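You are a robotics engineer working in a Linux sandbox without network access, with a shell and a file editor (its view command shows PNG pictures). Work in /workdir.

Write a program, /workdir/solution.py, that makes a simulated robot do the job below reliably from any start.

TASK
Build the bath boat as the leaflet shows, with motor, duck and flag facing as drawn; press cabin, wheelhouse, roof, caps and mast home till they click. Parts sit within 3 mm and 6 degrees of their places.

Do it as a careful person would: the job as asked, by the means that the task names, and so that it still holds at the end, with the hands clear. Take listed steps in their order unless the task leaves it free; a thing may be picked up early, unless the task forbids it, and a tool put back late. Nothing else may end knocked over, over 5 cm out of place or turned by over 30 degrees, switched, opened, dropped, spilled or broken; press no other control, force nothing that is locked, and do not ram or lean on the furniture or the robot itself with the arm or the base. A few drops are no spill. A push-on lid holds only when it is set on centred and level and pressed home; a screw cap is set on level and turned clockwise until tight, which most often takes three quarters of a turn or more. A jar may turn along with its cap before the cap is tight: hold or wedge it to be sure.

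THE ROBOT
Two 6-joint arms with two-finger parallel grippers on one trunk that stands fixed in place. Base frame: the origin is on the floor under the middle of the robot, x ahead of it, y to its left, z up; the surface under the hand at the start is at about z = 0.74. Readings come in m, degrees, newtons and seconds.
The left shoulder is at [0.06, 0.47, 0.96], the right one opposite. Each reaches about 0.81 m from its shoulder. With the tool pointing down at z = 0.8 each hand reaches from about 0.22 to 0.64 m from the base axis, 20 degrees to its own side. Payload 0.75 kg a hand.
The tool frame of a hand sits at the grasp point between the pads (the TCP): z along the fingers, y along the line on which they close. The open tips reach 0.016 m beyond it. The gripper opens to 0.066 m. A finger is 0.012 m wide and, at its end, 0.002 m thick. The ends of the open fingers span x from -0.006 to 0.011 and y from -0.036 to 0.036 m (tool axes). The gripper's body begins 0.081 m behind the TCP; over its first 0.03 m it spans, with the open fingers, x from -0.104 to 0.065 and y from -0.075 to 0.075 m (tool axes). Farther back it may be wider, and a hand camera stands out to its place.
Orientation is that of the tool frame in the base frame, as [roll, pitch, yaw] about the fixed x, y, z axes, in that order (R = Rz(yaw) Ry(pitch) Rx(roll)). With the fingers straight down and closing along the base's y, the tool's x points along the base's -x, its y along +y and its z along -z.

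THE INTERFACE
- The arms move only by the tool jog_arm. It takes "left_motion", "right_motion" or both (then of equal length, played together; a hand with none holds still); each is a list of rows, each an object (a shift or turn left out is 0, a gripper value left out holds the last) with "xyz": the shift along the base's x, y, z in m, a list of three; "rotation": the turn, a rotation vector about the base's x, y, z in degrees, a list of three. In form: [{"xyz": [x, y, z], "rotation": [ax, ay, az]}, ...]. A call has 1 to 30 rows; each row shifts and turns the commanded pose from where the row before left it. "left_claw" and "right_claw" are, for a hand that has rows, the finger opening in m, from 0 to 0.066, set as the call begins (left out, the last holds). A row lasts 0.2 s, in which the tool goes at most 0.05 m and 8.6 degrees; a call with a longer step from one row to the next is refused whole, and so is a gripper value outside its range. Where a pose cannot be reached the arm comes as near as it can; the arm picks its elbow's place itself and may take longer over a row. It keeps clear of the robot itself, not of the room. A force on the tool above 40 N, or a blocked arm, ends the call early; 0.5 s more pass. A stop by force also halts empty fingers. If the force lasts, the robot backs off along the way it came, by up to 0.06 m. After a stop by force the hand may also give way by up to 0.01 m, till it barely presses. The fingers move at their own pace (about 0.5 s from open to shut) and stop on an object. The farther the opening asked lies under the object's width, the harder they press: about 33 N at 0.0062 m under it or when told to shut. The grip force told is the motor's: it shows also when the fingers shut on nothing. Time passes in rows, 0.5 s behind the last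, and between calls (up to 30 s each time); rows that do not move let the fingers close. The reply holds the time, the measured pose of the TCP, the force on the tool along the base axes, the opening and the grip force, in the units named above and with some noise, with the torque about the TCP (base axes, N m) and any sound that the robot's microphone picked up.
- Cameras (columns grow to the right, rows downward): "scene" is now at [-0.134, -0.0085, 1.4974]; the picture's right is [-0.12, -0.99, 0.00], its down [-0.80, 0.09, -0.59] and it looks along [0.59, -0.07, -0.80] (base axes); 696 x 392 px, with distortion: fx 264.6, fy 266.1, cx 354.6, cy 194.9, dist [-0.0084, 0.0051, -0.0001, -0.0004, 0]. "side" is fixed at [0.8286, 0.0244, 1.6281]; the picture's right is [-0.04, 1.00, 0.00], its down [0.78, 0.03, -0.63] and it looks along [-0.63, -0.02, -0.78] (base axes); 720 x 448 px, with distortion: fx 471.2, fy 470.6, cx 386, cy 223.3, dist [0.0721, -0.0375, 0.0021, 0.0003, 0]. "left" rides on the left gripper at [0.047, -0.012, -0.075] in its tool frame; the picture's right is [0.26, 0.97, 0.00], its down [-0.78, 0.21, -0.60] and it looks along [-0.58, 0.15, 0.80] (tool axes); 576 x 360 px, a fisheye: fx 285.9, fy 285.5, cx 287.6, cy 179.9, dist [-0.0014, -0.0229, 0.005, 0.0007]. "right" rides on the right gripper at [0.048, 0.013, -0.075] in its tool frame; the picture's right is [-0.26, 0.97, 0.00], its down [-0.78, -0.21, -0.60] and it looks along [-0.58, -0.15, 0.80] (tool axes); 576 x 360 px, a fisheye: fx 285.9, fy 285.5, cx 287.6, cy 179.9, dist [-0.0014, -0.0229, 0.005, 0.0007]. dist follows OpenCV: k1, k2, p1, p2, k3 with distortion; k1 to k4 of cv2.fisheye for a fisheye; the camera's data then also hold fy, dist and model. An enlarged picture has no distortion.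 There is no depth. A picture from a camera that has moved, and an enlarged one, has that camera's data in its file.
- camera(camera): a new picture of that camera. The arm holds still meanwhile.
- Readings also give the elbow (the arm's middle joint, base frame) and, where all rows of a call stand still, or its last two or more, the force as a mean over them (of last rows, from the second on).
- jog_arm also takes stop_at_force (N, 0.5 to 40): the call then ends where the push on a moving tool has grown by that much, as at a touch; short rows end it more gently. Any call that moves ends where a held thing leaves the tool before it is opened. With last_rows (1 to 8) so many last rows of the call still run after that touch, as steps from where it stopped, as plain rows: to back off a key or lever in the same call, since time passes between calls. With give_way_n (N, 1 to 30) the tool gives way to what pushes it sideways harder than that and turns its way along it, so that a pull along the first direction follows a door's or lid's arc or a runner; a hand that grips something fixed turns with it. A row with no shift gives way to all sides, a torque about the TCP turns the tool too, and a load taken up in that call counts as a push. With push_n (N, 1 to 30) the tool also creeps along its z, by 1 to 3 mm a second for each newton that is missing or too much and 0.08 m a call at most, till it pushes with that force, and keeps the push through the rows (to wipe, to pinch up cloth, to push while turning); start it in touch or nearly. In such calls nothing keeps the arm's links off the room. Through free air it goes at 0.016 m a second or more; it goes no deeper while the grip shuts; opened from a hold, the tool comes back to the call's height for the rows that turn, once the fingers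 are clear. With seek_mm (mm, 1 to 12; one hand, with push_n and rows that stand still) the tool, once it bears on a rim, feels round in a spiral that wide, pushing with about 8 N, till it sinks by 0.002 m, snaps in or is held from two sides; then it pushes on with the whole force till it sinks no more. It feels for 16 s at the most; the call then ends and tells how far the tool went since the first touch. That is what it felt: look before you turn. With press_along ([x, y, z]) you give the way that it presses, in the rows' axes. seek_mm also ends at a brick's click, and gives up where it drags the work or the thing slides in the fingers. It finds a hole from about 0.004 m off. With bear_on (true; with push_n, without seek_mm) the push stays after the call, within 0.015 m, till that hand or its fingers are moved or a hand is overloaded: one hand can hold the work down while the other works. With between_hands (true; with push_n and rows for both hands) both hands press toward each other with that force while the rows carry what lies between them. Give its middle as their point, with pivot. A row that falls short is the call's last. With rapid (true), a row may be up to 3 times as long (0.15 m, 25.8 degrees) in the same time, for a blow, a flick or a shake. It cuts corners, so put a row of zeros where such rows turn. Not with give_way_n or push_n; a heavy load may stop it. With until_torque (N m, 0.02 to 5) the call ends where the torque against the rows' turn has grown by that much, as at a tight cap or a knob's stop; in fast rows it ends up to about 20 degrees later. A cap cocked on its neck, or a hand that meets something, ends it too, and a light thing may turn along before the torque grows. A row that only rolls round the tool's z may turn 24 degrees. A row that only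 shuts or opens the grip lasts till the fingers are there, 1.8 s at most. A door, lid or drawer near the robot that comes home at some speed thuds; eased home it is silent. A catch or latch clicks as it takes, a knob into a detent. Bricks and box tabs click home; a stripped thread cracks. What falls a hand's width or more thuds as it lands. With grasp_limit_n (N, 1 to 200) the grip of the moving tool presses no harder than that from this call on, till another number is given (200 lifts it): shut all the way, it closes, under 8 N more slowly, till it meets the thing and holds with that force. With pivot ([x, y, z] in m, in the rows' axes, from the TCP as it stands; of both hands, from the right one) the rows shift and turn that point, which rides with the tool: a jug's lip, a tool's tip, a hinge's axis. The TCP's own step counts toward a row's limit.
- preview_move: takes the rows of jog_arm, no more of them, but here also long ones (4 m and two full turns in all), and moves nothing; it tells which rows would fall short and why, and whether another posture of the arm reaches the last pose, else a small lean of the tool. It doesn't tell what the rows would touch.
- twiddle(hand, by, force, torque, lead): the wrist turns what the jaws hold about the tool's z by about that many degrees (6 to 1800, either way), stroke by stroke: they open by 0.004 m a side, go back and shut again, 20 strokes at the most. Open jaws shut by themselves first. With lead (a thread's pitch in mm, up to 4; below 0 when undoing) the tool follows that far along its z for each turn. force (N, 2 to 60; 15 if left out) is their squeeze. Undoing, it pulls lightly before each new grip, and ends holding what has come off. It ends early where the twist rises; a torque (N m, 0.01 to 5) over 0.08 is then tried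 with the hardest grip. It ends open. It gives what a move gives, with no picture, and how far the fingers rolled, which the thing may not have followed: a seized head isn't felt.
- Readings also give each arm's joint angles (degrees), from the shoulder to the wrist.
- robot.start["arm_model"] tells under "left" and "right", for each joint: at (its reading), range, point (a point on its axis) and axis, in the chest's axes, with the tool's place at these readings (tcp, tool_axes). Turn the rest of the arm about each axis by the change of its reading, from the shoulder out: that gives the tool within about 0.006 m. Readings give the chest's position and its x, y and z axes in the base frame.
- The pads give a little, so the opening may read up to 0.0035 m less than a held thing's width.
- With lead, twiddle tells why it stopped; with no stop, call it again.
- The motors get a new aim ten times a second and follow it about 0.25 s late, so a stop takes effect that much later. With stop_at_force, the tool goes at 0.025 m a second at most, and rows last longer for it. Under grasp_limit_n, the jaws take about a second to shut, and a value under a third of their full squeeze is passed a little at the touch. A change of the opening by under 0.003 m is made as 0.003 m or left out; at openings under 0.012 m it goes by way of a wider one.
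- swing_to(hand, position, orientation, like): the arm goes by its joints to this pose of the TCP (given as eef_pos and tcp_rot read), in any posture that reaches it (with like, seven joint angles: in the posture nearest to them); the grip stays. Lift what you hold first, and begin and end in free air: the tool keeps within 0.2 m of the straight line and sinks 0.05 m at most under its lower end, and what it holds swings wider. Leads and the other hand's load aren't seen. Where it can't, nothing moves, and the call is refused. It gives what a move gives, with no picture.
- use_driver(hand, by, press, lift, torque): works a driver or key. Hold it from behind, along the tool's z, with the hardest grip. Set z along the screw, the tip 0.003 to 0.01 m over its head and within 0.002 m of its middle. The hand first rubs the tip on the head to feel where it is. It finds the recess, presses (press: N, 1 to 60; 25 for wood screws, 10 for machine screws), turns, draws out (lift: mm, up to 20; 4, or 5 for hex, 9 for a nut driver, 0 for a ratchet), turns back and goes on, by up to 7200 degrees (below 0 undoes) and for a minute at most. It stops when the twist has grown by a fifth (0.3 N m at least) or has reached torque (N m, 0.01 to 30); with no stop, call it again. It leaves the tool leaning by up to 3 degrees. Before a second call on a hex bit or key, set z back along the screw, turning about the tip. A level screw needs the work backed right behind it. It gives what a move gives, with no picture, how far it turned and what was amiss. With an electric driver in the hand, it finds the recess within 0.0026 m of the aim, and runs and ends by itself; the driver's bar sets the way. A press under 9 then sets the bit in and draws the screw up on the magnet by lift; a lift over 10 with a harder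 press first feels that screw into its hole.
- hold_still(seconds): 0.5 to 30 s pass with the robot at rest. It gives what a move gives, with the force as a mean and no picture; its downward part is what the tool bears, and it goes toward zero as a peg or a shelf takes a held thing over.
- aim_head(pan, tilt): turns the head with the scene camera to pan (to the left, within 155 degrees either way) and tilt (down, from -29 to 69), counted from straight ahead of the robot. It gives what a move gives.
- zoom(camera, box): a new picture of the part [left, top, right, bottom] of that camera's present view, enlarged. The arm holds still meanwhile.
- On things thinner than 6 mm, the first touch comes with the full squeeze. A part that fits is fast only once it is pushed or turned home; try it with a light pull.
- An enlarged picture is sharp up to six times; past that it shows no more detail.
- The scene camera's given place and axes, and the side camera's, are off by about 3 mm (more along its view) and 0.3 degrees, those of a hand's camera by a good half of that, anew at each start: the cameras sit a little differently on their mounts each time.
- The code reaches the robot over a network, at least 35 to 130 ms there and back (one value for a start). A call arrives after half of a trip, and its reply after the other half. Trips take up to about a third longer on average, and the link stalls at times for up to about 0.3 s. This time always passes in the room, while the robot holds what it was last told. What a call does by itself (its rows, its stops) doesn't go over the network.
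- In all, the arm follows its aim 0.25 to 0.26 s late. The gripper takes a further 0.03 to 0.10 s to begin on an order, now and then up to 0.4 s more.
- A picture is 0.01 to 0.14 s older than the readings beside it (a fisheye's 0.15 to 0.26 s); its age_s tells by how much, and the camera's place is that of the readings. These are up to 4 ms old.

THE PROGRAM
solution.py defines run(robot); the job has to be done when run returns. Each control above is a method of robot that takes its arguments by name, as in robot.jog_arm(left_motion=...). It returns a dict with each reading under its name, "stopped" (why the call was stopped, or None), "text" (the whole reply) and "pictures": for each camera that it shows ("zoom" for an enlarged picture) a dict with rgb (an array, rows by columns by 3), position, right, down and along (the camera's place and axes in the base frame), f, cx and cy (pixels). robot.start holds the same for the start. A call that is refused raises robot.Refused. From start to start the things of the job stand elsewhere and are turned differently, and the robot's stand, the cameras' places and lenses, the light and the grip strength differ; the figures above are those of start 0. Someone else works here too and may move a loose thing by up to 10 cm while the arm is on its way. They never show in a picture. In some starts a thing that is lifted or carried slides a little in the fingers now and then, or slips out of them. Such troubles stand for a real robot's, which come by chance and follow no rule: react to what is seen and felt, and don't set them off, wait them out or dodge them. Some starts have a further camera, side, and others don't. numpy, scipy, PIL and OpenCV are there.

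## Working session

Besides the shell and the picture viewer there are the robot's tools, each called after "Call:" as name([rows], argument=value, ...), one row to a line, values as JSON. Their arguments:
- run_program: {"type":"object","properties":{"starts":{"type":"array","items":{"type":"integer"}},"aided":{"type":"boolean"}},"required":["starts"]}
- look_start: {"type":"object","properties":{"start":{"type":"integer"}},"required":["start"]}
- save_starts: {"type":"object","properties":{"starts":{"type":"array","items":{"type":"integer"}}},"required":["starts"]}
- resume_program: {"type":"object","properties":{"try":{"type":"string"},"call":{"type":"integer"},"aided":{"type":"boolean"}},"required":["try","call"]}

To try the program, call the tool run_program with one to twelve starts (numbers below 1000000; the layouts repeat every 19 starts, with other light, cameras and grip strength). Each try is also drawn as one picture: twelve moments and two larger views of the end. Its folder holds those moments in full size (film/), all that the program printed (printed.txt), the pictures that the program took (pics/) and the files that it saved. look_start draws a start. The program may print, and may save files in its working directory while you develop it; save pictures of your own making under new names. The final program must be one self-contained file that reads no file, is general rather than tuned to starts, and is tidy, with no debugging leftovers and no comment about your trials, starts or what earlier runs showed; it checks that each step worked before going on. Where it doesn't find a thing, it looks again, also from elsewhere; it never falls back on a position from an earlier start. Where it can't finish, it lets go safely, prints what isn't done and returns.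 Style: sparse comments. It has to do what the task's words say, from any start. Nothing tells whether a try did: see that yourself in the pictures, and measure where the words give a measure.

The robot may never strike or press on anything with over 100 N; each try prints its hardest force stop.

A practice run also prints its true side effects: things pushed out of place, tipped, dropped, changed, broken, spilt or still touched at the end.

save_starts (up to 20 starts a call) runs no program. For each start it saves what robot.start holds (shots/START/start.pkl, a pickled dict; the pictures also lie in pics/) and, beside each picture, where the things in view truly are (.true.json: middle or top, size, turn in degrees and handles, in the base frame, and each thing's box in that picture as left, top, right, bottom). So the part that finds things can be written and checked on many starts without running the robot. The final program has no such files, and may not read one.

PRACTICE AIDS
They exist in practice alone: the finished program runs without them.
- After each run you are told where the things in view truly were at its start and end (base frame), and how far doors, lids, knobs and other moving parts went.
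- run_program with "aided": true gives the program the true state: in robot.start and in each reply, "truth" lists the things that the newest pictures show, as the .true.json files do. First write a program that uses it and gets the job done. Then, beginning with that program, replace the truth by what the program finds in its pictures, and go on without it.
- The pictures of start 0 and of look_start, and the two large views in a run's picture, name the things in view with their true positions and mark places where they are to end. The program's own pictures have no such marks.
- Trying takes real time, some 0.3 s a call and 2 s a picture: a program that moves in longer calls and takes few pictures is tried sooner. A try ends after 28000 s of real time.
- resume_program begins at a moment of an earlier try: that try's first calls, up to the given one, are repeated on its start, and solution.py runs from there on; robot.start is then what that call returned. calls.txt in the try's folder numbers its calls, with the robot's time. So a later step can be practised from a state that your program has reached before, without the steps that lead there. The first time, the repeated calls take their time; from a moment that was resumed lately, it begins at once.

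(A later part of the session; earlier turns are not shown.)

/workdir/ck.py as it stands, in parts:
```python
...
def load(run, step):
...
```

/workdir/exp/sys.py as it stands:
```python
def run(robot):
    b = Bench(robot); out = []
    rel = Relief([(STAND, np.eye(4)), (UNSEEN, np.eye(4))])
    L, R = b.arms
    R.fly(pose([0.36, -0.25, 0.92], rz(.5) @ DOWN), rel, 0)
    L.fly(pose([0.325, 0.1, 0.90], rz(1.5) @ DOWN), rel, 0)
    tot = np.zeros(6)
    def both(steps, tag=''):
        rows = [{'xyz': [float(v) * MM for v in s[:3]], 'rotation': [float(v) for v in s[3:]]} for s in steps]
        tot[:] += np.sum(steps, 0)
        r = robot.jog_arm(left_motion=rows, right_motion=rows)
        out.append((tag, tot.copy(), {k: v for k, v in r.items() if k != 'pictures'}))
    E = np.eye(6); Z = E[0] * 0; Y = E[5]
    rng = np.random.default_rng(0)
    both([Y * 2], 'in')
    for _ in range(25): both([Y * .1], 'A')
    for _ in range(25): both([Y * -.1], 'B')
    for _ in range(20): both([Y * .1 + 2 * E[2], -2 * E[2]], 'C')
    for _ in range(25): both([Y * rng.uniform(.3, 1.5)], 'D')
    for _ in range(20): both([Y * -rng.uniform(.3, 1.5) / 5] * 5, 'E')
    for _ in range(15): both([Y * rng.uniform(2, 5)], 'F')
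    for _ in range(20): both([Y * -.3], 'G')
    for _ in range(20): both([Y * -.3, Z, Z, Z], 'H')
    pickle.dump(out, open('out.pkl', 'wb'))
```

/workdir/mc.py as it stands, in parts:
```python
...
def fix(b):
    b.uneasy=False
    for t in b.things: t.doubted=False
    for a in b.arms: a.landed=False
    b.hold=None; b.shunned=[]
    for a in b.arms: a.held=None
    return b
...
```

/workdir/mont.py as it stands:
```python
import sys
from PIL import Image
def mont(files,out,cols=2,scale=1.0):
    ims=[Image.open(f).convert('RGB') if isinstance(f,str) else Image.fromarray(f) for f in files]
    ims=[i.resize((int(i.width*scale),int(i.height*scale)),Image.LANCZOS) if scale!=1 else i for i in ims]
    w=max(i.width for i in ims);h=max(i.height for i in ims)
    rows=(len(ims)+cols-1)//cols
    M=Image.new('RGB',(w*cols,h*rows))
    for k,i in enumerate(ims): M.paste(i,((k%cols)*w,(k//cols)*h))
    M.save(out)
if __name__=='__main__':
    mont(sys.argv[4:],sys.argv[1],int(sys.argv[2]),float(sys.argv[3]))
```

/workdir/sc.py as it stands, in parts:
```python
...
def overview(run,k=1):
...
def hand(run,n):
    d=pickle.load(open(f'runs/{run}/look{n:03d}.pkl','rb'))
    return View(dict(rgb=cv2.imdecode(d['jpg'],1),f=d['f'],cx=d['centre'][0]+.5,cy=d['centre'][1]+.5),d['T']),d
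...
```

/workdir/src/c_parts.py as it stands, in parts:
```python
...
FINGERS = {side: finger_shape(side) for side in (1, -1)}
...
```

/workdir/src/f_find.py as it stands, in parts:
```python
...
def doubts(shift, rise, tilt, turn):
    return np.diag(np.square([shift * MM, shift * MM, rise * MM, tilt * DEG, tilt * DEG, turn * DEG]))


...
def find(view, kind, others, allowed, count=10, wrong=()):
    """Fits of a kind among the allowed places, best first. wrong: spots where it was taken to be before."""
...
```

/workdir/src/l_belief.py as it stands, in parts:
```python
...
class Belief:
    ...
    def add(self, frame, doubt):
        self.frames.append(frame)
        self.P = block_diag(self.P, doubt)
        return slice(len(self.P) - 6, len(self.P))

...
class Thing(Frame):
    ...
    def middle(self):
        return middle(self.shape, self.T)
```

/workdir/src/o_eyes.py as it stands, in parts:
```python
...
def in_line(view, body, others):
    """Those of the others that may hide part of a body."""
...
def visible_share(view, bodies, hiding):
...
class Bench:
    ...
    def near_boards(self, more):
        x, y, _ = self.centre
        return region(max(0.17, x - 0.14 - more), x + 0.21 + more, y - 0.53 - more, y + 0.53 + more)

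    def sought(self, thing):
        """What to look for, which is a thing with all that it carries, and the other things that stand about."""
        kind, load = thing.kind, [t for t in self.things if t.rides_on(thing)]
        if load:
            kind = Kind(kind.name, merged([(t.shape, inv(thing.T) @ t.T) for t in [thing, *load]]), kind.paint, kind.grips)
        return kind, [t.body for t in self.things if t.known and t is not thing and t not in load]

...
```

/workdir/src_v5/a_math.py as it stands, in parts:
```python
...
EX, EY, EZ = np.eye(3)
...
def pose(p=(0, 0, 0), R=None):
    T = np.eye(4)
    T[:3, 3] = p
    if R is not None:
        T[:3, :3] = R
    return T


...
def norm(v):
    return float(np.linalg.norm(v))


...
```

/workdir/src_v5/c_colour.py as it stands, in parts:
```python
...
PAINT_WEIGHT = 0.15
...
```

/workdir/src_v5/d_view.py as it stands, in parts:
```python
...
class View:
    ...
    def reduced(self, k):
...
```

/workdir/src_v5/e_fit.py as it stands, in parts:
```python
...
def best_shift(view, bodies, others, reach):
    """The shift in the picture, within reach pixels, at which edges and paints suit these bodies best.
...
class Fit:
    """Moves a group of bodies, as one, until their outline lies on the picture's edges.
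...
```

```bash
cd /workdir && cat > trk.py <<'E'
import pickle,glob,sys,numpy as np
run=sys.argv[1]; last={}
for f in sorted(glob.glob(f'runs/{run}/look*.pkl')):
    d=pickle.load(open(f,'rb'))
    for u in d['truth'] or []:
        n=u['name']
        if any(k in n for k in sys.argv[2:]):
            c=np.array(u['centre'])
            if n in last and np.linalg.norm(c-last[n][0])>.0025: print(run,n,'looks',last[n][1],f[-7:-4],'call',d['call'],last[n][0],c,u['yaw'])
            last[n]=(c,f[-7:-4])
E
python trk.py 031_start20 wheel duck; python trk.py 031_start48 'paddle'; python trk.py 031_start22 'paddle'; grep -n -E "PLAN|PICK|LOSE|TROUBLE|STEP|SETDOWN|LETGO|TOW|BERTH|weigh|before" runs/031_start20/log.txt | cut -c1-150;  grep -E "weigh|before" runs/031_start48/log.txt runs/031_start22/log.txt
```

```text
031_start20 paddle wheel looks 025 026 call 184 [0.53  0.287 0.775] [0.561 0.31  0.773] 123.0
031_start20 duck captain looks 028 029 call 199 [0.451 0.22  0.761] [0.492 0.259 0.761] 65.0
031_start48 paddle wheel looks 036 037 call 247 [0.51  0.248 0.775] [0.513 0.234 0.775] 101.0
031_start22 paddle wheel looks 036 037 call 265 [0.478 0.307 0.775] [0.469 0.296 0.775] -129.0
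118:[54]   before motor True [0.564, 0.182, 0.752]
119:[54]   weigh motor True [0.564, 0.182, 0.752] tilt 90
120:[54]   before cap True [0.562, -0.413, 0.753]
121:[54]   weigh cap True [0.562, -0.413, 0.753] tilt 35
122:[54]   before life ring True [0.358, -0.218, 0.749]
123:[54]   weigh life ring True [0.358, -0.218, 0.749] tilt 18
124:[54]   before wheelhouse True [0.335, 0.181, 0.765]
125:[54]   weigh wheelhouse True [0.335, 0.181, 0.765] tilt 90
126:[54] TOW [0.501, -0.046, 0.763]
127:[54] PICK hull
180:[81] TOW done True
181:[81] TOW [0.367, -0.009, 0.763]
182:[81] PICK hull
238:[109] TOW done True
239:[109] TOW [0.519, -0.009, 0.763]
240:[109] PICK hull
294:[135] TOW done True
295:[135] BERTH
296:[135] PICK hull
323:[150] SETDOWN hull
353:[164] BERTH done [0.327, -0.017, 0.763]
354:[164] STEP 0 motor call 164
356:[164] PLAN motor left final False cost 8.1 lean 10->10 w32 goal [0.518, 0.214, 0.76]  t 0
357:[164] PICK motor
386:[180] SETDOWN motor
426:[195] PLAN motor left final False cost 5.5 lean 40->50 w32 goal [0.51, 0.2, 0.748]  t 0
427:[195] PICK motor
440:[199] LOSE duck
449:[215] PLAN motor left final False cost 5.4 lean 40->50 w32 goal [0.42, 0.22, 0.748]  t 0
450:[215] PICK motor
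483:[229] SETDOWN motor
525:[243] PLAN motor left final True cost 0.8 lean 0->0 w32 goal [0.326, 0.014, 0.754]  t 0
527:[243] PICK motor
624:[281] STEP 1 ballast call 281
626:[281] PLAN ballast left final False cost 8.4 lean 31->60 w22 goal [0.42, 0.14, 0.74]  t 0
627:[281] PICK ballast
656:[296] SETDOWN ballast
690:[310] PLAN ballast left final True cost 0.9 lean 0->0 w22 goal [0.326, -0.036, 0.754]  t 0
692:[310] PICK ballast
runs/031_start48/log.txt:[61]   before wheelhouse True [0.357, 0.242, 0.765]
runs/031_start48/log.txt:[61]   weigh wheelhouse True [0.357, 0.242, 0.765] tilt 90
runs/031_start48/log.txt:[61]   before funnel True [0.514, -0.432, 0.751]
runs/031_start48/log.txt:[61]   weigh funnel True [0.514, -0.432, 0.751] tilt 90
runs/031_start48/log.txt:[61]   before ballast False [0.0, 0.0, 0.015]
runs/031_start48/log.txt:[61]   weigh ballast True [0.413, 0.395, 0.759] tilt 90
runs/031_start48/log.txt:[118]   before hull True [0.551, 0.051, 0.763]
runs/031_start48/log.txt:[118]   weigh hull True [0.551, 0.051, 0.763] tilt 0
runs/031_start48/log.txt:[118]   before wheelhouse True [0.357, 0.242, 0.765]
runs/031_start48/log.txt:[118]   weigh wheelhouse True [0.357, 0.242, 0.765] tilt 90
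runs/031_start48/log.txt:[118]   before ballast True [0.413, 0.395, 0.759]
runs/031_start48/log.txt:[118]   weigh ballast True [0.466, 0.485, 0.752] tilt 85
runs/031_start22/log.txt:[56]   before roof True [0.482, -0.219, 0.756]
runs/031_start22/log.txt:[56]   weigh roof True [0.482, -0.219, 0.756] tilt 1
runs/031_start22/log.txt:[56]   before cap True [0.321, -0.21, 0.754]
runs/031_start22/log.txt:[56]   weigh cap True [0.321, -0.21, 0.754] tilt 0
runs/031_start22/log.txt:[56]   before wheelhouse True [0.321, 0.193, 0.764]
runs/031_start22/log.txt:[56]   weigh wheelhouse True [0.321, 0.193, 0.764] tilt 79
runs/031_start22/log.txt:[56]   before funnel True [0.398, -0.35, 0.766]
runs/031_start22/log.txt:[56]   weigh funnel True [0.398, -0.35, 0.766] tilt 0
runs/031_start22/log.txt:[56]   before ballast True [0.395, 0.328, 0.763]
runs/031_start22/log.txt:[56]   weigh ballast True [0.395, 0.328, 0.763] tilt 0
```

```bash
cd /workdir && awk '/LOOK 25 /,/LOOK 26 /' runs/031_start20/log.txt | cut -c1-170; echo; awk '/LOOK 36 /,/LOOK 37 /' runs/031_start48/log.txt | grep -v miss | cut -c1-170; echo;  awk '/LOOK 36 /,/LOOK 37 /' runs/031_start22/log.txt | grep -v miss| cut -c1-170; python mont.py t2.png 4 0.6 runs/031_start20/look02{4,5,6,7}.jpg  runs/031_start48/look03{4,5,6,7}.jpg runs/031_start22/look03{4,5,6,7}.jpg
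```

```text
[172]   LOOK 25 l ['motor']
[173]     fit motor        ok  e0.64 p1.4 n300 m1 [-0.4, 0.0, 0.3] [0.2, -0.0, -0.0]
[173]     = motor at [0.5644, 0.1823, 0.7529] yaw -116.4 tilt 90.1 sd [0.3, 0.2, 0.6] [0.4, 0.3, 0.3] true [0.562, 0.182, 0.752] 64.0 90
[174]   l go p[0.5746, 0.1766, 0.7809] off [2.5, -1.3, 3.9] [-0.4, -0.8, 0.0] F [5, -2, 4] w42.4  q -+0+-0
[174]       miss [-2.5, 1.7, -4.0] [0.1, 1.0, 0.0] 
[175]   l go p[0.572, 0.1787, 0.7759] off [-0.2, 0.5, -1.1] [0.2, -0.0, -0.0] F [0, 0, 3] w42.4  q -+0+++
[175]       miss [0.2, -0.5, 1.0] [-0.6, 0.3, 0.0] 
[176]   l go p[0.5707, 0.1787, 0.7676] off [-0.8, 0.0, -0.3] [-0.0, 0.2, -0.0] F [-2, 1, 3] w42.4  q -+0--0
[176]       miss [0.8, -0.0, 0.3] [-0.5, -0.2, 0.0] 
[177]   l go p[0.5711, 0.1788, 0.7635] off [0.0, -0.1, 0.6] [-0.1, 0.0, -0.0] F [-2, 0, 3] w42.4  q -+0+-0
[177]       miss [-0.0, 0.2, -0.6] [-0.5, -0.1, 0.0] 
[178]   l grip 0.0 -> 30.9 F [3, -2, 6] 28.2
[179]   l go p[0.5708, 0.1796, 0.764] off [-1.0, 1.1, -3.8] [0.3, 0.0, 0.2] F [-14, 8, 1] w30.9  q -+-+++
[179]       miss [0.9, -1.0, 5.1] [-0.6, -0.5, -0.1] 
[180]   l go p[0.5729, 0.1777, 0.7851] off [1.2, -0.8, 2.1] [-0.2, 0.1, 0.0] F [5, -3, -5] w30.9  q --0-+0
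[180]       miss [-1.2, 0.8, -2.0] [-0.1, -0.3, -0.2] 
[180] SETDOWN motor
[181]   l go p[0.5752, 0.179, 0.8177] off [2.3, 1.3, 2.4] [0.1, -0.3, 0.2] F [1, -1, -5] w30.9  q [-28, 51, 56, -4, 65, -5]
[182]   l go p[0.5115, 0.1908, 0.8152] off [0.5, 0.4, 0.1] [1.2, 1.9, -0.2] F [10, -5, -4] w30.9  q [-26, 47, 64, -15, 73, 94]
[183]   l go p[0.5114, 0.191, 0.8011] off [0.6, 0.8, 0.8] [0.2, 0.1, -0.0] F [16, -8, -4] w30.9  q [-26, 47, 68, -16, 68, 95]
[183]   LOOK 26 l ['motor']

[236]   LOOK 36 l ['motor']
[237]     fit motor        ok  e0.64 p2.2 n300 m1 [-0.3, 0.3, 0.3] [-0.0, 0.1, -0.1]
[237]     = motor at [0.5226, 0.3397, 0.7642] yaw -66.5 tilt 0.1 sd [0.2, 0.2, 0.6] [0.3, 0.3, 0.3] true [0.527, 0.336, 0.764] -66.0 0
[238]   l go p[0.5257, 0.3353, 0.7961] off [0.2, -0.5, 0.1] [-0.2, 0.2, -0.0] F [3, -1, 4] w34.0  q -+++--
[239]   l go p[0.5237, 0.336, 0.7871] off [-0.9, -0.1, 0.1] [-0.1, 0.1, 0.0] F [3, -1, 4] w34.0  q -+++--
[240]   l go p[0.5238, 0.3362, 0.7822] off [-0.3, -0.0, 0.1] [-0.1, 0.1, 0.1] F [1, -1, 4] w34.0  q -+++--
[241]   l grip 0.0 -> 22.8 F [0, 0, 6] 32.9
[242]   l go p[0.5242, 0.3371, 0.7849] off [0.2, 0.7, -1.1] [0.2, 0.0, -0.1] F [-12, 3, 2] w22.8  q -+--+-
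[243]   l go p[0.5247, 0.3371, 0.7999] off [0.7, 0.7, -1.6] [0.4, 0.3, 0.2] F [-1, 0, -6] w22.8  q --0-++
[243] PUT motor
[244]   l go p[0.5263, 0.3382, 0.8678] off [1.6, 1.1, -0.7] [-0.1, -0.2, 0.2] F [0, 0, -6] w22.8  q [-16, 32, 80, -1, 67, 53]
[245]   l go p[0.3338, 0.0207, 0.8681] off [-0.0, -0.4, -0.4] [-0.3, -0.4, 0.5] F [-8, 14, -1] w22.8  q [-59, 40, 67, 0, 71, 33]
[246]   l go p[0.3336, 0.0216, 0.8344] off [-0.2, 0.5, 0.9] [0.0, -0.4, -0.0] F [1, -3, 4] w22.8  q [-59, 42, 69, 0, 67, 33]
[246]   LOOK 37 l ['motor', 'hull']

[251]   LOOK 36 l ['ballast']
[252]     fit duck         ok  e0.49 p1.5 n300 m1 [-0.4, 0.1, 0.4] [0.3, 0.1, 0.1]
[252]     fit ballast      ok  e0.52 p0.9 n300 m0 [-0.1, 0.2, 0.1] [-0.0, -0.0, 0.0]
[252]     = ballast at [0.3955, 0.3273, 0.7632] yaw 3.7 tilt 0.6 sd [0.2, 0.3, 0.4] [0.3, 0.3, 0.2] true [0.394, 0.329, 0.763] -93.0 0
[253]   l go p[0.399, 0.3304, 0.796] off [-0.5, 0.6, -0.0] [0.1, 0.2, 0.1] F [2, -1, 4] w31.7  q -+++--
[254]   l go p[0.398, 0.3302, 0.7943] off [-1.5, 0.4, -1.7] [0.1, 0.4, -0.0] F [0, 1, 4] w31.7  q -+++--
[255]   l go p[0.3993, 0.3293, 0.794] off [-0.1, -0.4, -0.3] [-0.1, -0.1, 0.0] F [2, 0, 3] w31.7  q -+++--
[256]   l go p[0.3982, 0.3297, 0.7868] off [-0.5, -0.4, -0.2] [-0.2, -0.1, 0.2] F [-1, 0, 4] w31.7  q -+0+--
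[257]   l go p[0.3986, 0.3296, 0.7833] off [0.3, -0.6, 1.3] [-0.1, -0.1, -0.1] F [1, -1, 4] w31.7  q -+0+--
[258]   l go p[0.3977, 0.3309, 0.7815] off [-0.5, 0.7, -0.5] [0.3, 0.1, -0.5] F [-2, 1, 2] w31.7  q 0+00--
[259]   l grip 0.0 -> 20.8 F [2, 0, 3] 32.8
[260]   l go p[0.3969, 0.3311, 0.7832] off [-0.8, 0.2, -1.6] [0.1, 0.3, 0.0] F [-8, 3, 1] w20.8  q ++--+0
[261]   l go p[0.4, 0.3302, 0.8019] off [2.3, -0.6, 0.7] [0.0, -0.1, -0.2] F [2, -1, -8] w20.8  q +-0-+-
[261] PUT ballast
[262]   l go p[0.3994, 0.329, 0.8498] off [-0.6, -1.3, 1.7] [0.1, 0.2, -0.1] F [0, 0, -8] w20.8  q [-22, 15, 114, -1, 53, -65]
[263]   l go p[0.2991, -0.0253, 0.8381] off [-0.3, 3.7, -9.9] [1.7, 2.4, -0.2] F [-7, 14, -1] w20.8  q [-63, 49, 56, -3, 78, 77]
[264]   l go p[0.2988, -0.0277, 0.8302] off [-0.6, 1.4, -2.9] [0.5, 0.3, -0.3] F [9, -18, -3] w20.8  q [-64, 48, 59, -2, 73, 76]
[264]   LOOK 37 l ['ballast', 'hull']
```

View /workdir/t2.png

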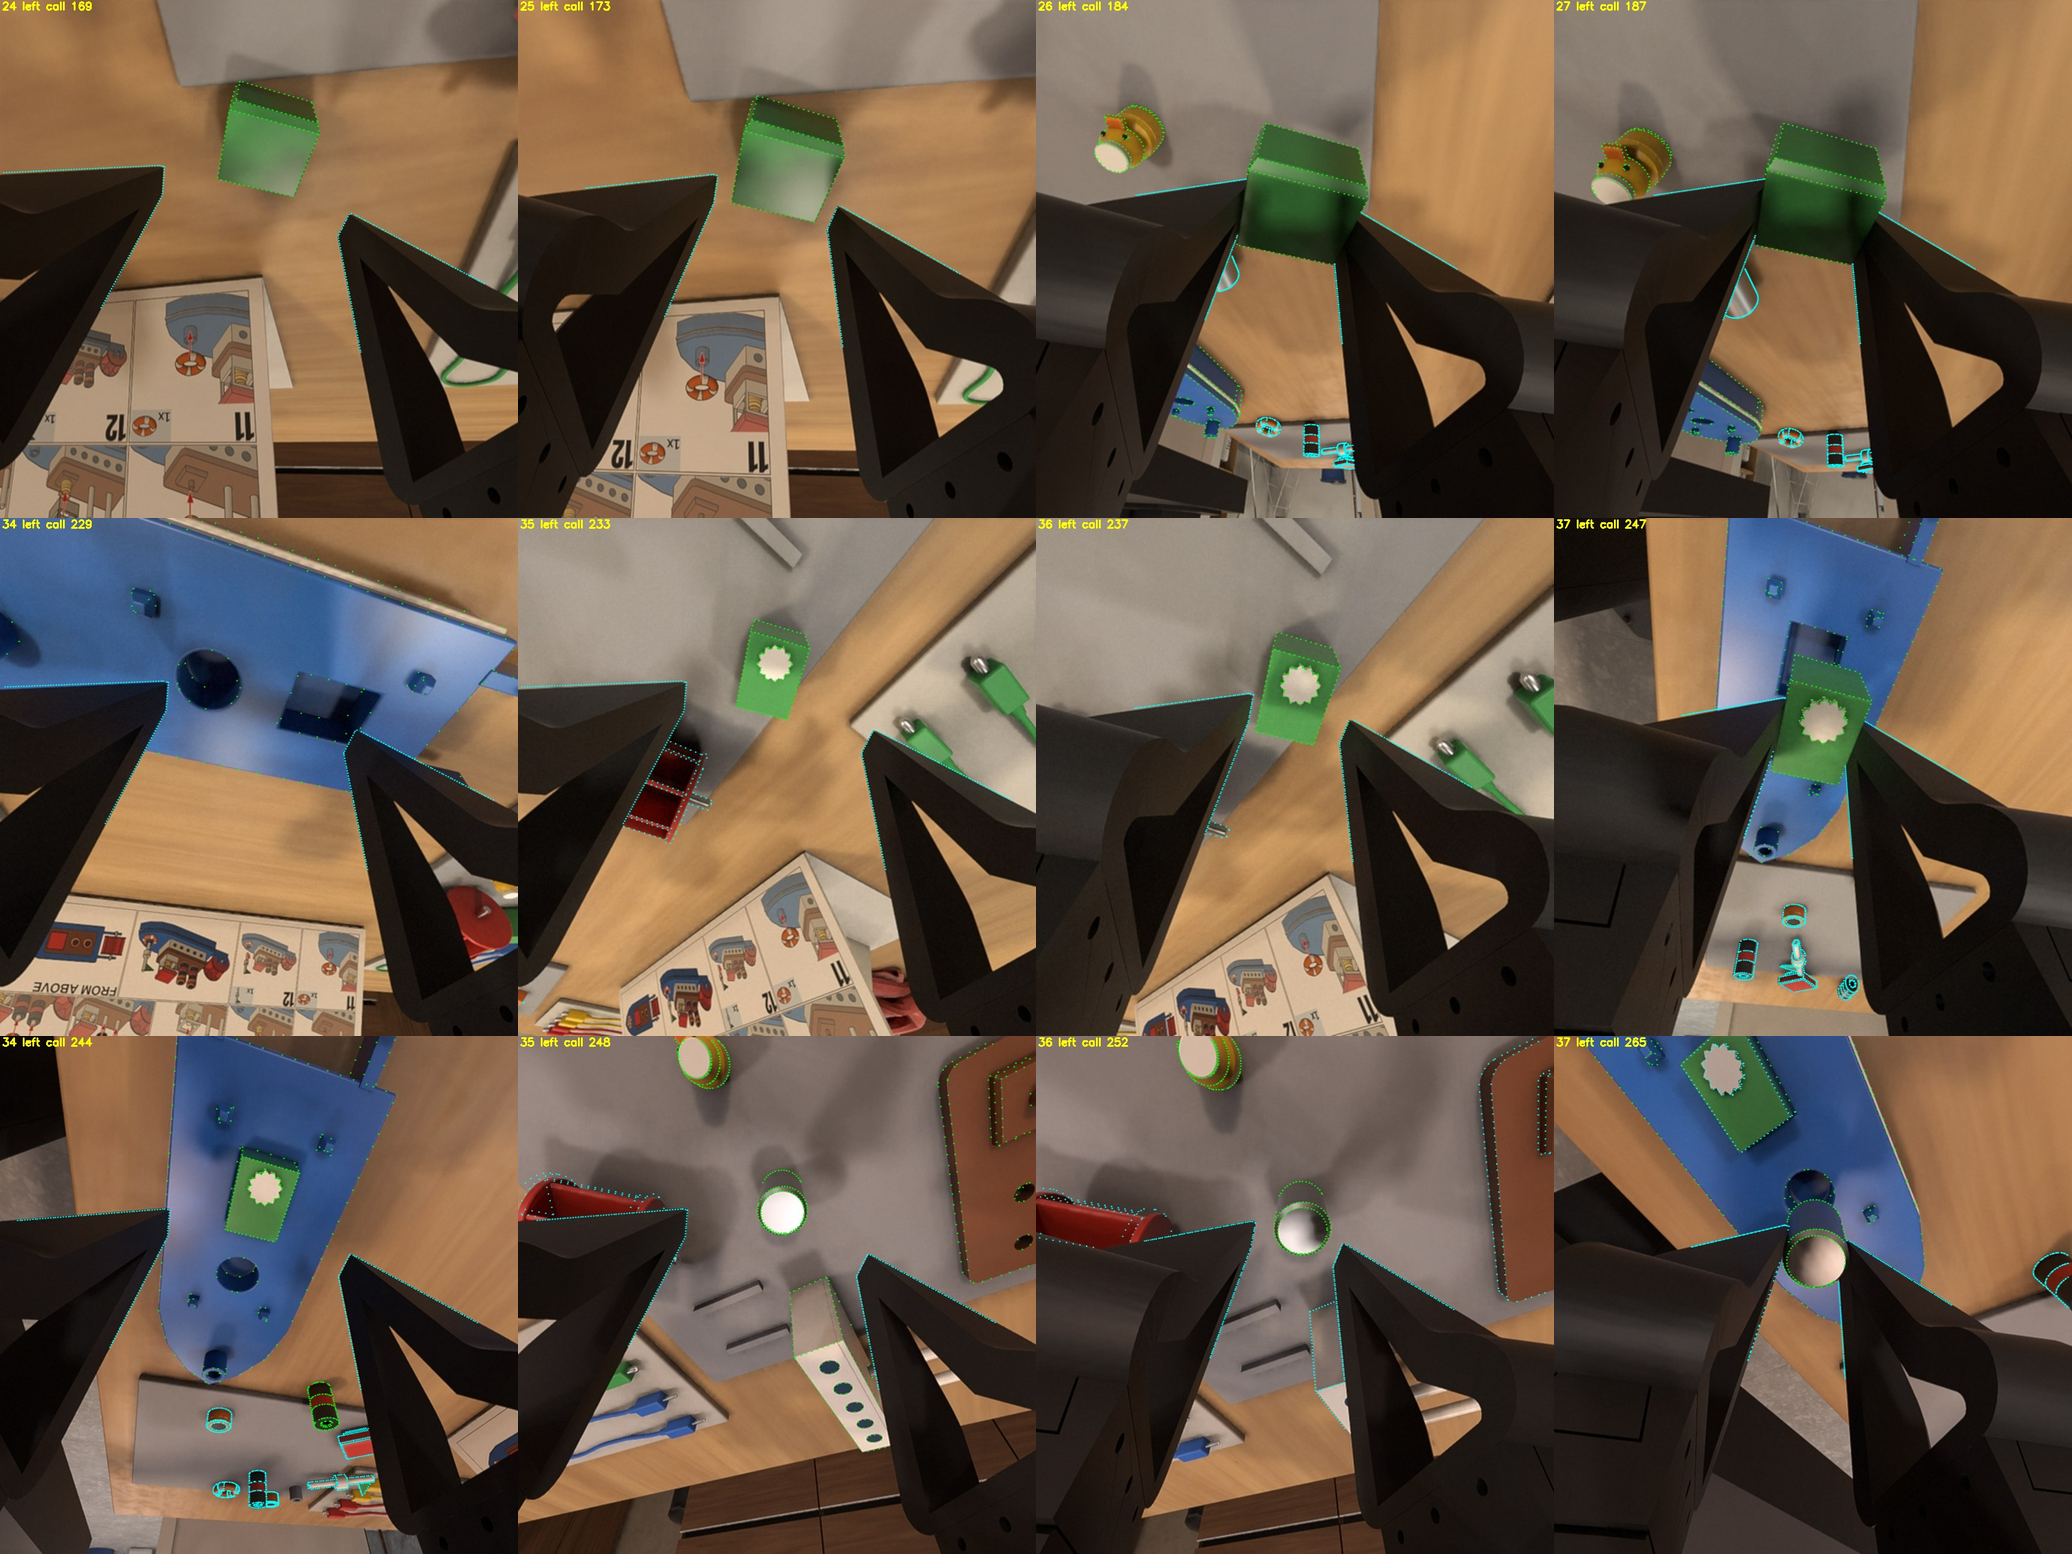

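```bash
cd /workdir && cat > trk2.py <<'E'
import pickle,glob,sys,numpy as np
TRUE = {'hull': 'toy boat hull', 'motor': 'clockwork motor', 'ballast': 'ballast weight', 'paddle wheel': 'paddle wheel', 'cabin': 'boat cabin', 'deck': 'upper deck', 'duck': 'duck captain', 'wheelhouse': 'wheelhouse', 'roof': 'wheelhouse roof', 'life ring': 'toy life ring', 'mast': 'flag mast'}
for run in sorted(sum((glob.glob(f'runs/{r}_start*') for r in sys.argv[1:]),[])):
    last={}; touched=set(); tool={}
    for f in sorted(glob.glob(f'{run}/look*.pkl')):
        d=pickle.load(open(f,'rb'))
        held=d['held'] is not None and d['things'][d['held']][0]
        if held: touched.add(TRUE.get(held))
        for u in d['truth'] or []:
            n=u['name']
            if n in TRUE.values() and n not in touched:
                c=np.array(u['centre'])
                if n in last and np.linalg.norm(c-last[n][0])>.0025: print(run[5:],n,'looks',last[n][1],f[-7:-4],last[n][0],np.round((c-last[n][0])*1000),u['yaw']-last[n][2],'held',held,'hand',last[n][3].round(3),d['tool'][:3,3].round(3))
                last[n]=(c,f[-7:-4],u['yaw'],d['tool'][:3,3])
E
python trk2.py 029 030 020 019
```

```text
019_start20 upper deck looks 069 070 [0.329 0.349 0.759] [8. 4. 0.] 2.0 held False hand [0.335 0.347 0.787] [0.337 0.347 0.803]
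019_start21 paddle wheel looks 016 017 [0.362 0.223 0.775] [-15.  -1.   0.] 0.0 held motor hand [0.514 0.355 0.798] [ 0.361 -0.002  0.831]
019_start21 wheelhouse looks 053 054 [0.343 0.134 0.765] [13. 63.  0.] 3.0 held False hand [0.437 0.195 0.818] [0.437 0.192 0.833]
019_start22 toy boat hull looks 009 010 [0.471 0.05  0.763] [-69. -17.   0.] -1.0 held False hand [ 0.255 -0.168  0.897] [0.475 0.047 0.81 ]
019_start22 paddle wheel looks 018 019 [0.478 0.307 0.775] [ -9. -11.   0.] 0.0 held ballast hand [0.399 0.33  0.803] [ 0.291 -0.025  0.835]
019_start23 toy life ring looks 214 215 [ 0.369 -0.426  0.753] [-70. -22.   0.] 4.0 held False hand [ 0.378 -0.431  0.787] [ 0.379 -0.433  0.806]
019_start24 toy life ring looks 183 184 [ 0.405 -0.397  0.753] [45. 80.  0.] 7.0 held funnel hand [ 0.341 -0.39   0.805] [0.324 0.048 0.898]
019_start25 clockwork motor looks 015 016 [0.525 0.245 0.756] [ -6. -62.   0.] -178.0 held False hand [0.293 0.007 0.806] [0.535 0.245 0.815]
019_start26 clockwork motor looks 015 016 [0.259 0.169 0.752] [-45. -45.   0.] -3.0 held False hand [0.301 0.    0.802] [0.262 0.154 0.806]
019_start26 clockwork motor looks 028 029 [0.214 0.124 0.752] [1. 3. 0.] 0.0 held paddle wheel hand [0.246 0.091 0.813] [0.249 0.083 0.851]
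019_start26 clockwork motor looks 032 033 [0.214 0.127 0.752] [-3.  5.  0.] 3.0 held False hand [0.245 0.088 0.809] [0.245 0.088 0.834]
019_start26 clockwork motor looks 057 058 [0.211 0.132 0.752] [-2.  4.  0.] 0.0 held duck hand [ 0.309 -0.004  0.838] [ 0.308 -0.004  0.828]
019_start26 clockwork motor looks 062 063 [0.209 0.136 0.752] [-2.  2.  0.] 0.0 held duck hand [ 0.307 -0.     0.844] [ 0.307 -0.001  0.828]
019_start26 clockwork motor looks 063 064 [0.207 0.138 0.752] [-1.  3.  0.] -1.0 held duck hand [ 0.307 -0.001  0.828] [ 0.31  -0.     0.866]
019_start26 clockwork motor looks 068 069 [0.205 0.143 0.752] [-2.  2.  0.] 0.0 held duck hand [0.305 0.004 0.828] [0.432 0.266 0.796]
019_start26 clockwork motor looks 141 142 [0.201 0.148 0.752] [-2.  4.  0.] -1.0 held wheelhouse hand [ 0.305 -0.004  0.829] [ 0.301 -0.001  0.87 ]
019_start26 clockwork motor looks 144 145 [0.199 0.152 0.752] [-3.  5.  0.] -1.0 held wheelhouse hand [0.3   0.002 0.839] [0.3   0.002 0.829]
019_start26 clockwork motor looks 158 159 [0.196 0.157 0.752] [0. 3. 0.] 0.0 held funnel hand [0.256 0.078 0.883] [0.256 0.077 0.843]
019_start26 clockwork motor looks 188 189 [0.197 0.162 0.752] [2. 5. 0.] 4.0 held funnel hand [0.272 0.047 0.872] [0.274 0.051 0.835]
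019_start27 clockwork motor looks 015 016 [0.36  0.215 0.752] [ 41. -55.   0.] -3.0 held False hand [ 0.356 -0.     0.808] [0.362 0.2   0.809]
019_start29 paddle wheel looks 017 018 [0.51  0.248 0.775] [-2. 14.  0.] 0.0 held motor hand [0.537 0.334 0.806] [0.35  0.028 0.834]
019_start29 flag mast looks 118 119 [ 0.403 -0.334  0.755] [-2. -2. -2.] 1.0 held False hand [ 0.478 -0.298  0.781] [ 0.474 -0.301  0.799]
019_start29 flag mast looks 125 126 [ 0.402 -0.336  0.754] [-2. -2.  0.] 4.0 held roof hand [ 0.454 -0.333  0.796] [ 0.453 -0.33   0.784]
020_start33 paddle wheel looks 017 018 [0.391 0.115 0.775] [19.  0.  0.] 0.0 held motor hand [0.471 0.267 0.803] [ 0.303 -0.01   0.837]
020_start37 paddle wheel looks 024 025 [0.367 0.39  0.775] [3. 1. 0.] 0.0 held ballast hand [0.373 0.175 0.804] [ 0.288 -0.042  0.834]
020_start39 paddle wheel looks 016 017 [0.53  0.287 0.775] [2. 4. 0.] 0.0 held motor hand [0.564 0.18  0.786] [0.314 0.254 0.798]
020_start41 paddle wheel looks 018 019 [0.478 0.307 0.775] [ -9. -11.   0.] 1.0 held False hand [0.348 0.274 0.786] [0.35  0.274 0.802]
020_start41 ballast weight looks 027 028 [0.394 0.329 0.763] [ 22. -18.  -4.] -41.0 held False hand [0.4   0.336 0.805] [0.406 0.321 0.808]
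029_start44 upper deck looks 052 053 [0.281 0.4   0.759] [ 106. -135.    0.] -11.0 held False hand [0.289 0.395 0.788] [0.389 0.248 0.804]
029_start48 toy boat hull looks 010 011 [0.464 0.044 0.763] [ 80. -23.   0.] 0.0 held False hand [ 0.295 -0.157  0.896] [0.464 0.043 0.811]
029_start48 toy boat hull looks 051 052 [0.544 0.021 0.763] [ 1. -3.  0.] 0.0 held cabin hand [0.543 0.02  0.806] [0.543 0.02  0.792]
029_start49 toy life ring looks 077 078 [ 0.327 -0.515  0.752] [-3.  2.  0.] -1.0 held funnel hand [ 0.541 -0.523  0.788] [ 0.4   -0.148  0.805]
029_start51 toy boat hull looks 012 013 [ 0.34  -0.08   0.763] [-2. 10.  0.] 10.0 held False hand [ 0.344 -0.075  0.796] [ 0.342 -0.071  0.817]
029_start52 paddle wheel looks 028 029 [0.391 0.115 0.775] [14.  0.  0.] 0.0 held ballast hand [0.426 0.197 0.804] [ 0.347 -0.023  0.831]
029_start53 upper deck looks 055 056 [0.231 0.423 0.759] [ 127. -121.    0.] 17.0 held False hand [0.24  0.39  0.802] [0.364 0.302 0.804]
030_start48 duck captain looks 069 070 [0.447 0.237 0.761] [63. 35.  0.] -6.0 held False hand [0.335 0.006 0.844] [0.45  0.239 0.807]
030_start54 toy boat hull looks 009 010 [ 0.426 -0.117  0.763] [-82. -18.   0.] -2.0 held False hand [ 0.2   -0.304  0.897] [ 0.428 -0.123  0.815]
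```

```bash
cd /workdir && export OMP_NUM_THREADS=1 OPENBLAS_NUM_THREADS=1 && cat > sw5.py <<'E'
from sc import *
for run in sys.argv[1:]:
    run=run.replace('runs/','')
    b=fix(load(run,0)); _,d=hand(run,10)
    for t,(n,T,k,_) in zip(b.things,d['things']): t.local=T; t.known=k
    views=[(overview(run),[])]; truth=[]
    for n in range(1,11):
        v,d=hand(run,n); views.append((v,[(FINGERS[s],d['tool']@pose(s*d['width']/2*EY)) for s in (1,-1)])); truth+=d['truth'] or []
    t=b.things[14]; c=[u['centre'] for u in truth if u['name']=='ballast weight'][0]
    kind,standing=b.sought(t); rows=[]
    for i,(view,fingers) in enumerate(views):
        for k,fit in enumerate(find(view,kind,b.fixtures+standing+fingers,b.near_boards(.03))[:3]):
            if fit.edges>.25:
                body=(kind.shape,fit.T); merits=[]
                for v,fg in views:
                    others = in_line(v, body, standing + b.furniture[:1] + fg)
                    if (not fg or norm(middle(*body) - v.T[:3, 3]) < 0.4) and visible_share(v, [body], others) > 0.6:
                        guess = best_shift(v.reduced(1.5), [body], others, 12)[1][0][1]
                        f = Fit(v, [body], doubts(6, 3, 5, 8), others, 6, guess)
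                        merits.append(f.edges + PAINT_WEIGHT * min(f.paint, 0.5) - 0.4)
                rows.append((sum(merits)/(len(merits)+1)-.1*(not merits),norm(middle(*body)-c)<.02,i,k,middle(*body),np.array(merits)))
    rows.sort(key=lambda r:-r[0]); print(run)
    for tr in (True,False):
        for r in [r for r in rows if r[1]==tr][:2]: print('  ',f'{r[0]:.3f}',*r[1:])
E
python sw5.py 031_start48 030_start48 029_start48 019_start29 029_start52
```

```text
031_start48
   0.092 True 6 0 [0.47 0.48 0.75] [0.15 0.13]
   0.103 False 2 0 [0.41 0.4  0.76] [0.21]
   -0.052 False 1 1 [0.52 0.22 0.76] [-0.01 -0.02 -0.19 -0.06 -0.04]
030_start48
   0.095 True 4 2 [0.47 0.48 0.75] [0.15 0.13]
   0.092 True 6 0 [0.47 0.48 0.75] [0.16 0.12]
   0.056 False 5 1 [0.35 0.23 0.76] [0.04 0.12]
   -0.052 False 1 0 [0.52 0.21 0.76] [-0.02 -0.01 -0.2  -0.06 -0.02]
029_start48
   0.104 True 4 0 [0.47 0.48 0.75] [0.15 0.16]
   0.037 True 6 0 [0.47 0.48 0.75] [-0.04  0.15]
   -0.027 False 5 0 [0.35 0.23 0.77] [-0.01 -0.07]
   -0.061 False 1 0 [0.51 0.22 0.76] [-0.07 -0.04 -0.19 -0.01]
019_start29
   0.112 True 4 0 [0.47 0.48 0.75] [0.18 0.16]
   0.076 True 3 0 [0.47 0.48 0.75] [0.06 0.17]
   0.063 False 5 1 [0.35 0.23 0.76] [0.06 0.13]
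   -0.059 False 1 0 [0.53 0.21 0.76] [-0.02 -0.08 -0.14 -0.05 -0.07]
029_start52
   0.104 True 0 0 [0.43 0.37 0.75] [0.16 0.13 0.12]
   0.103 True 5 0 [0.43 0.37 0.75] [0.16 0.14 0.12]
   -0.013 False 9 0 [ 0.17 -0.16  0.75] [-0.03]
   -0.071 False 1 0 [0.55 0.12 0.75] [-0.22  0.01]
```

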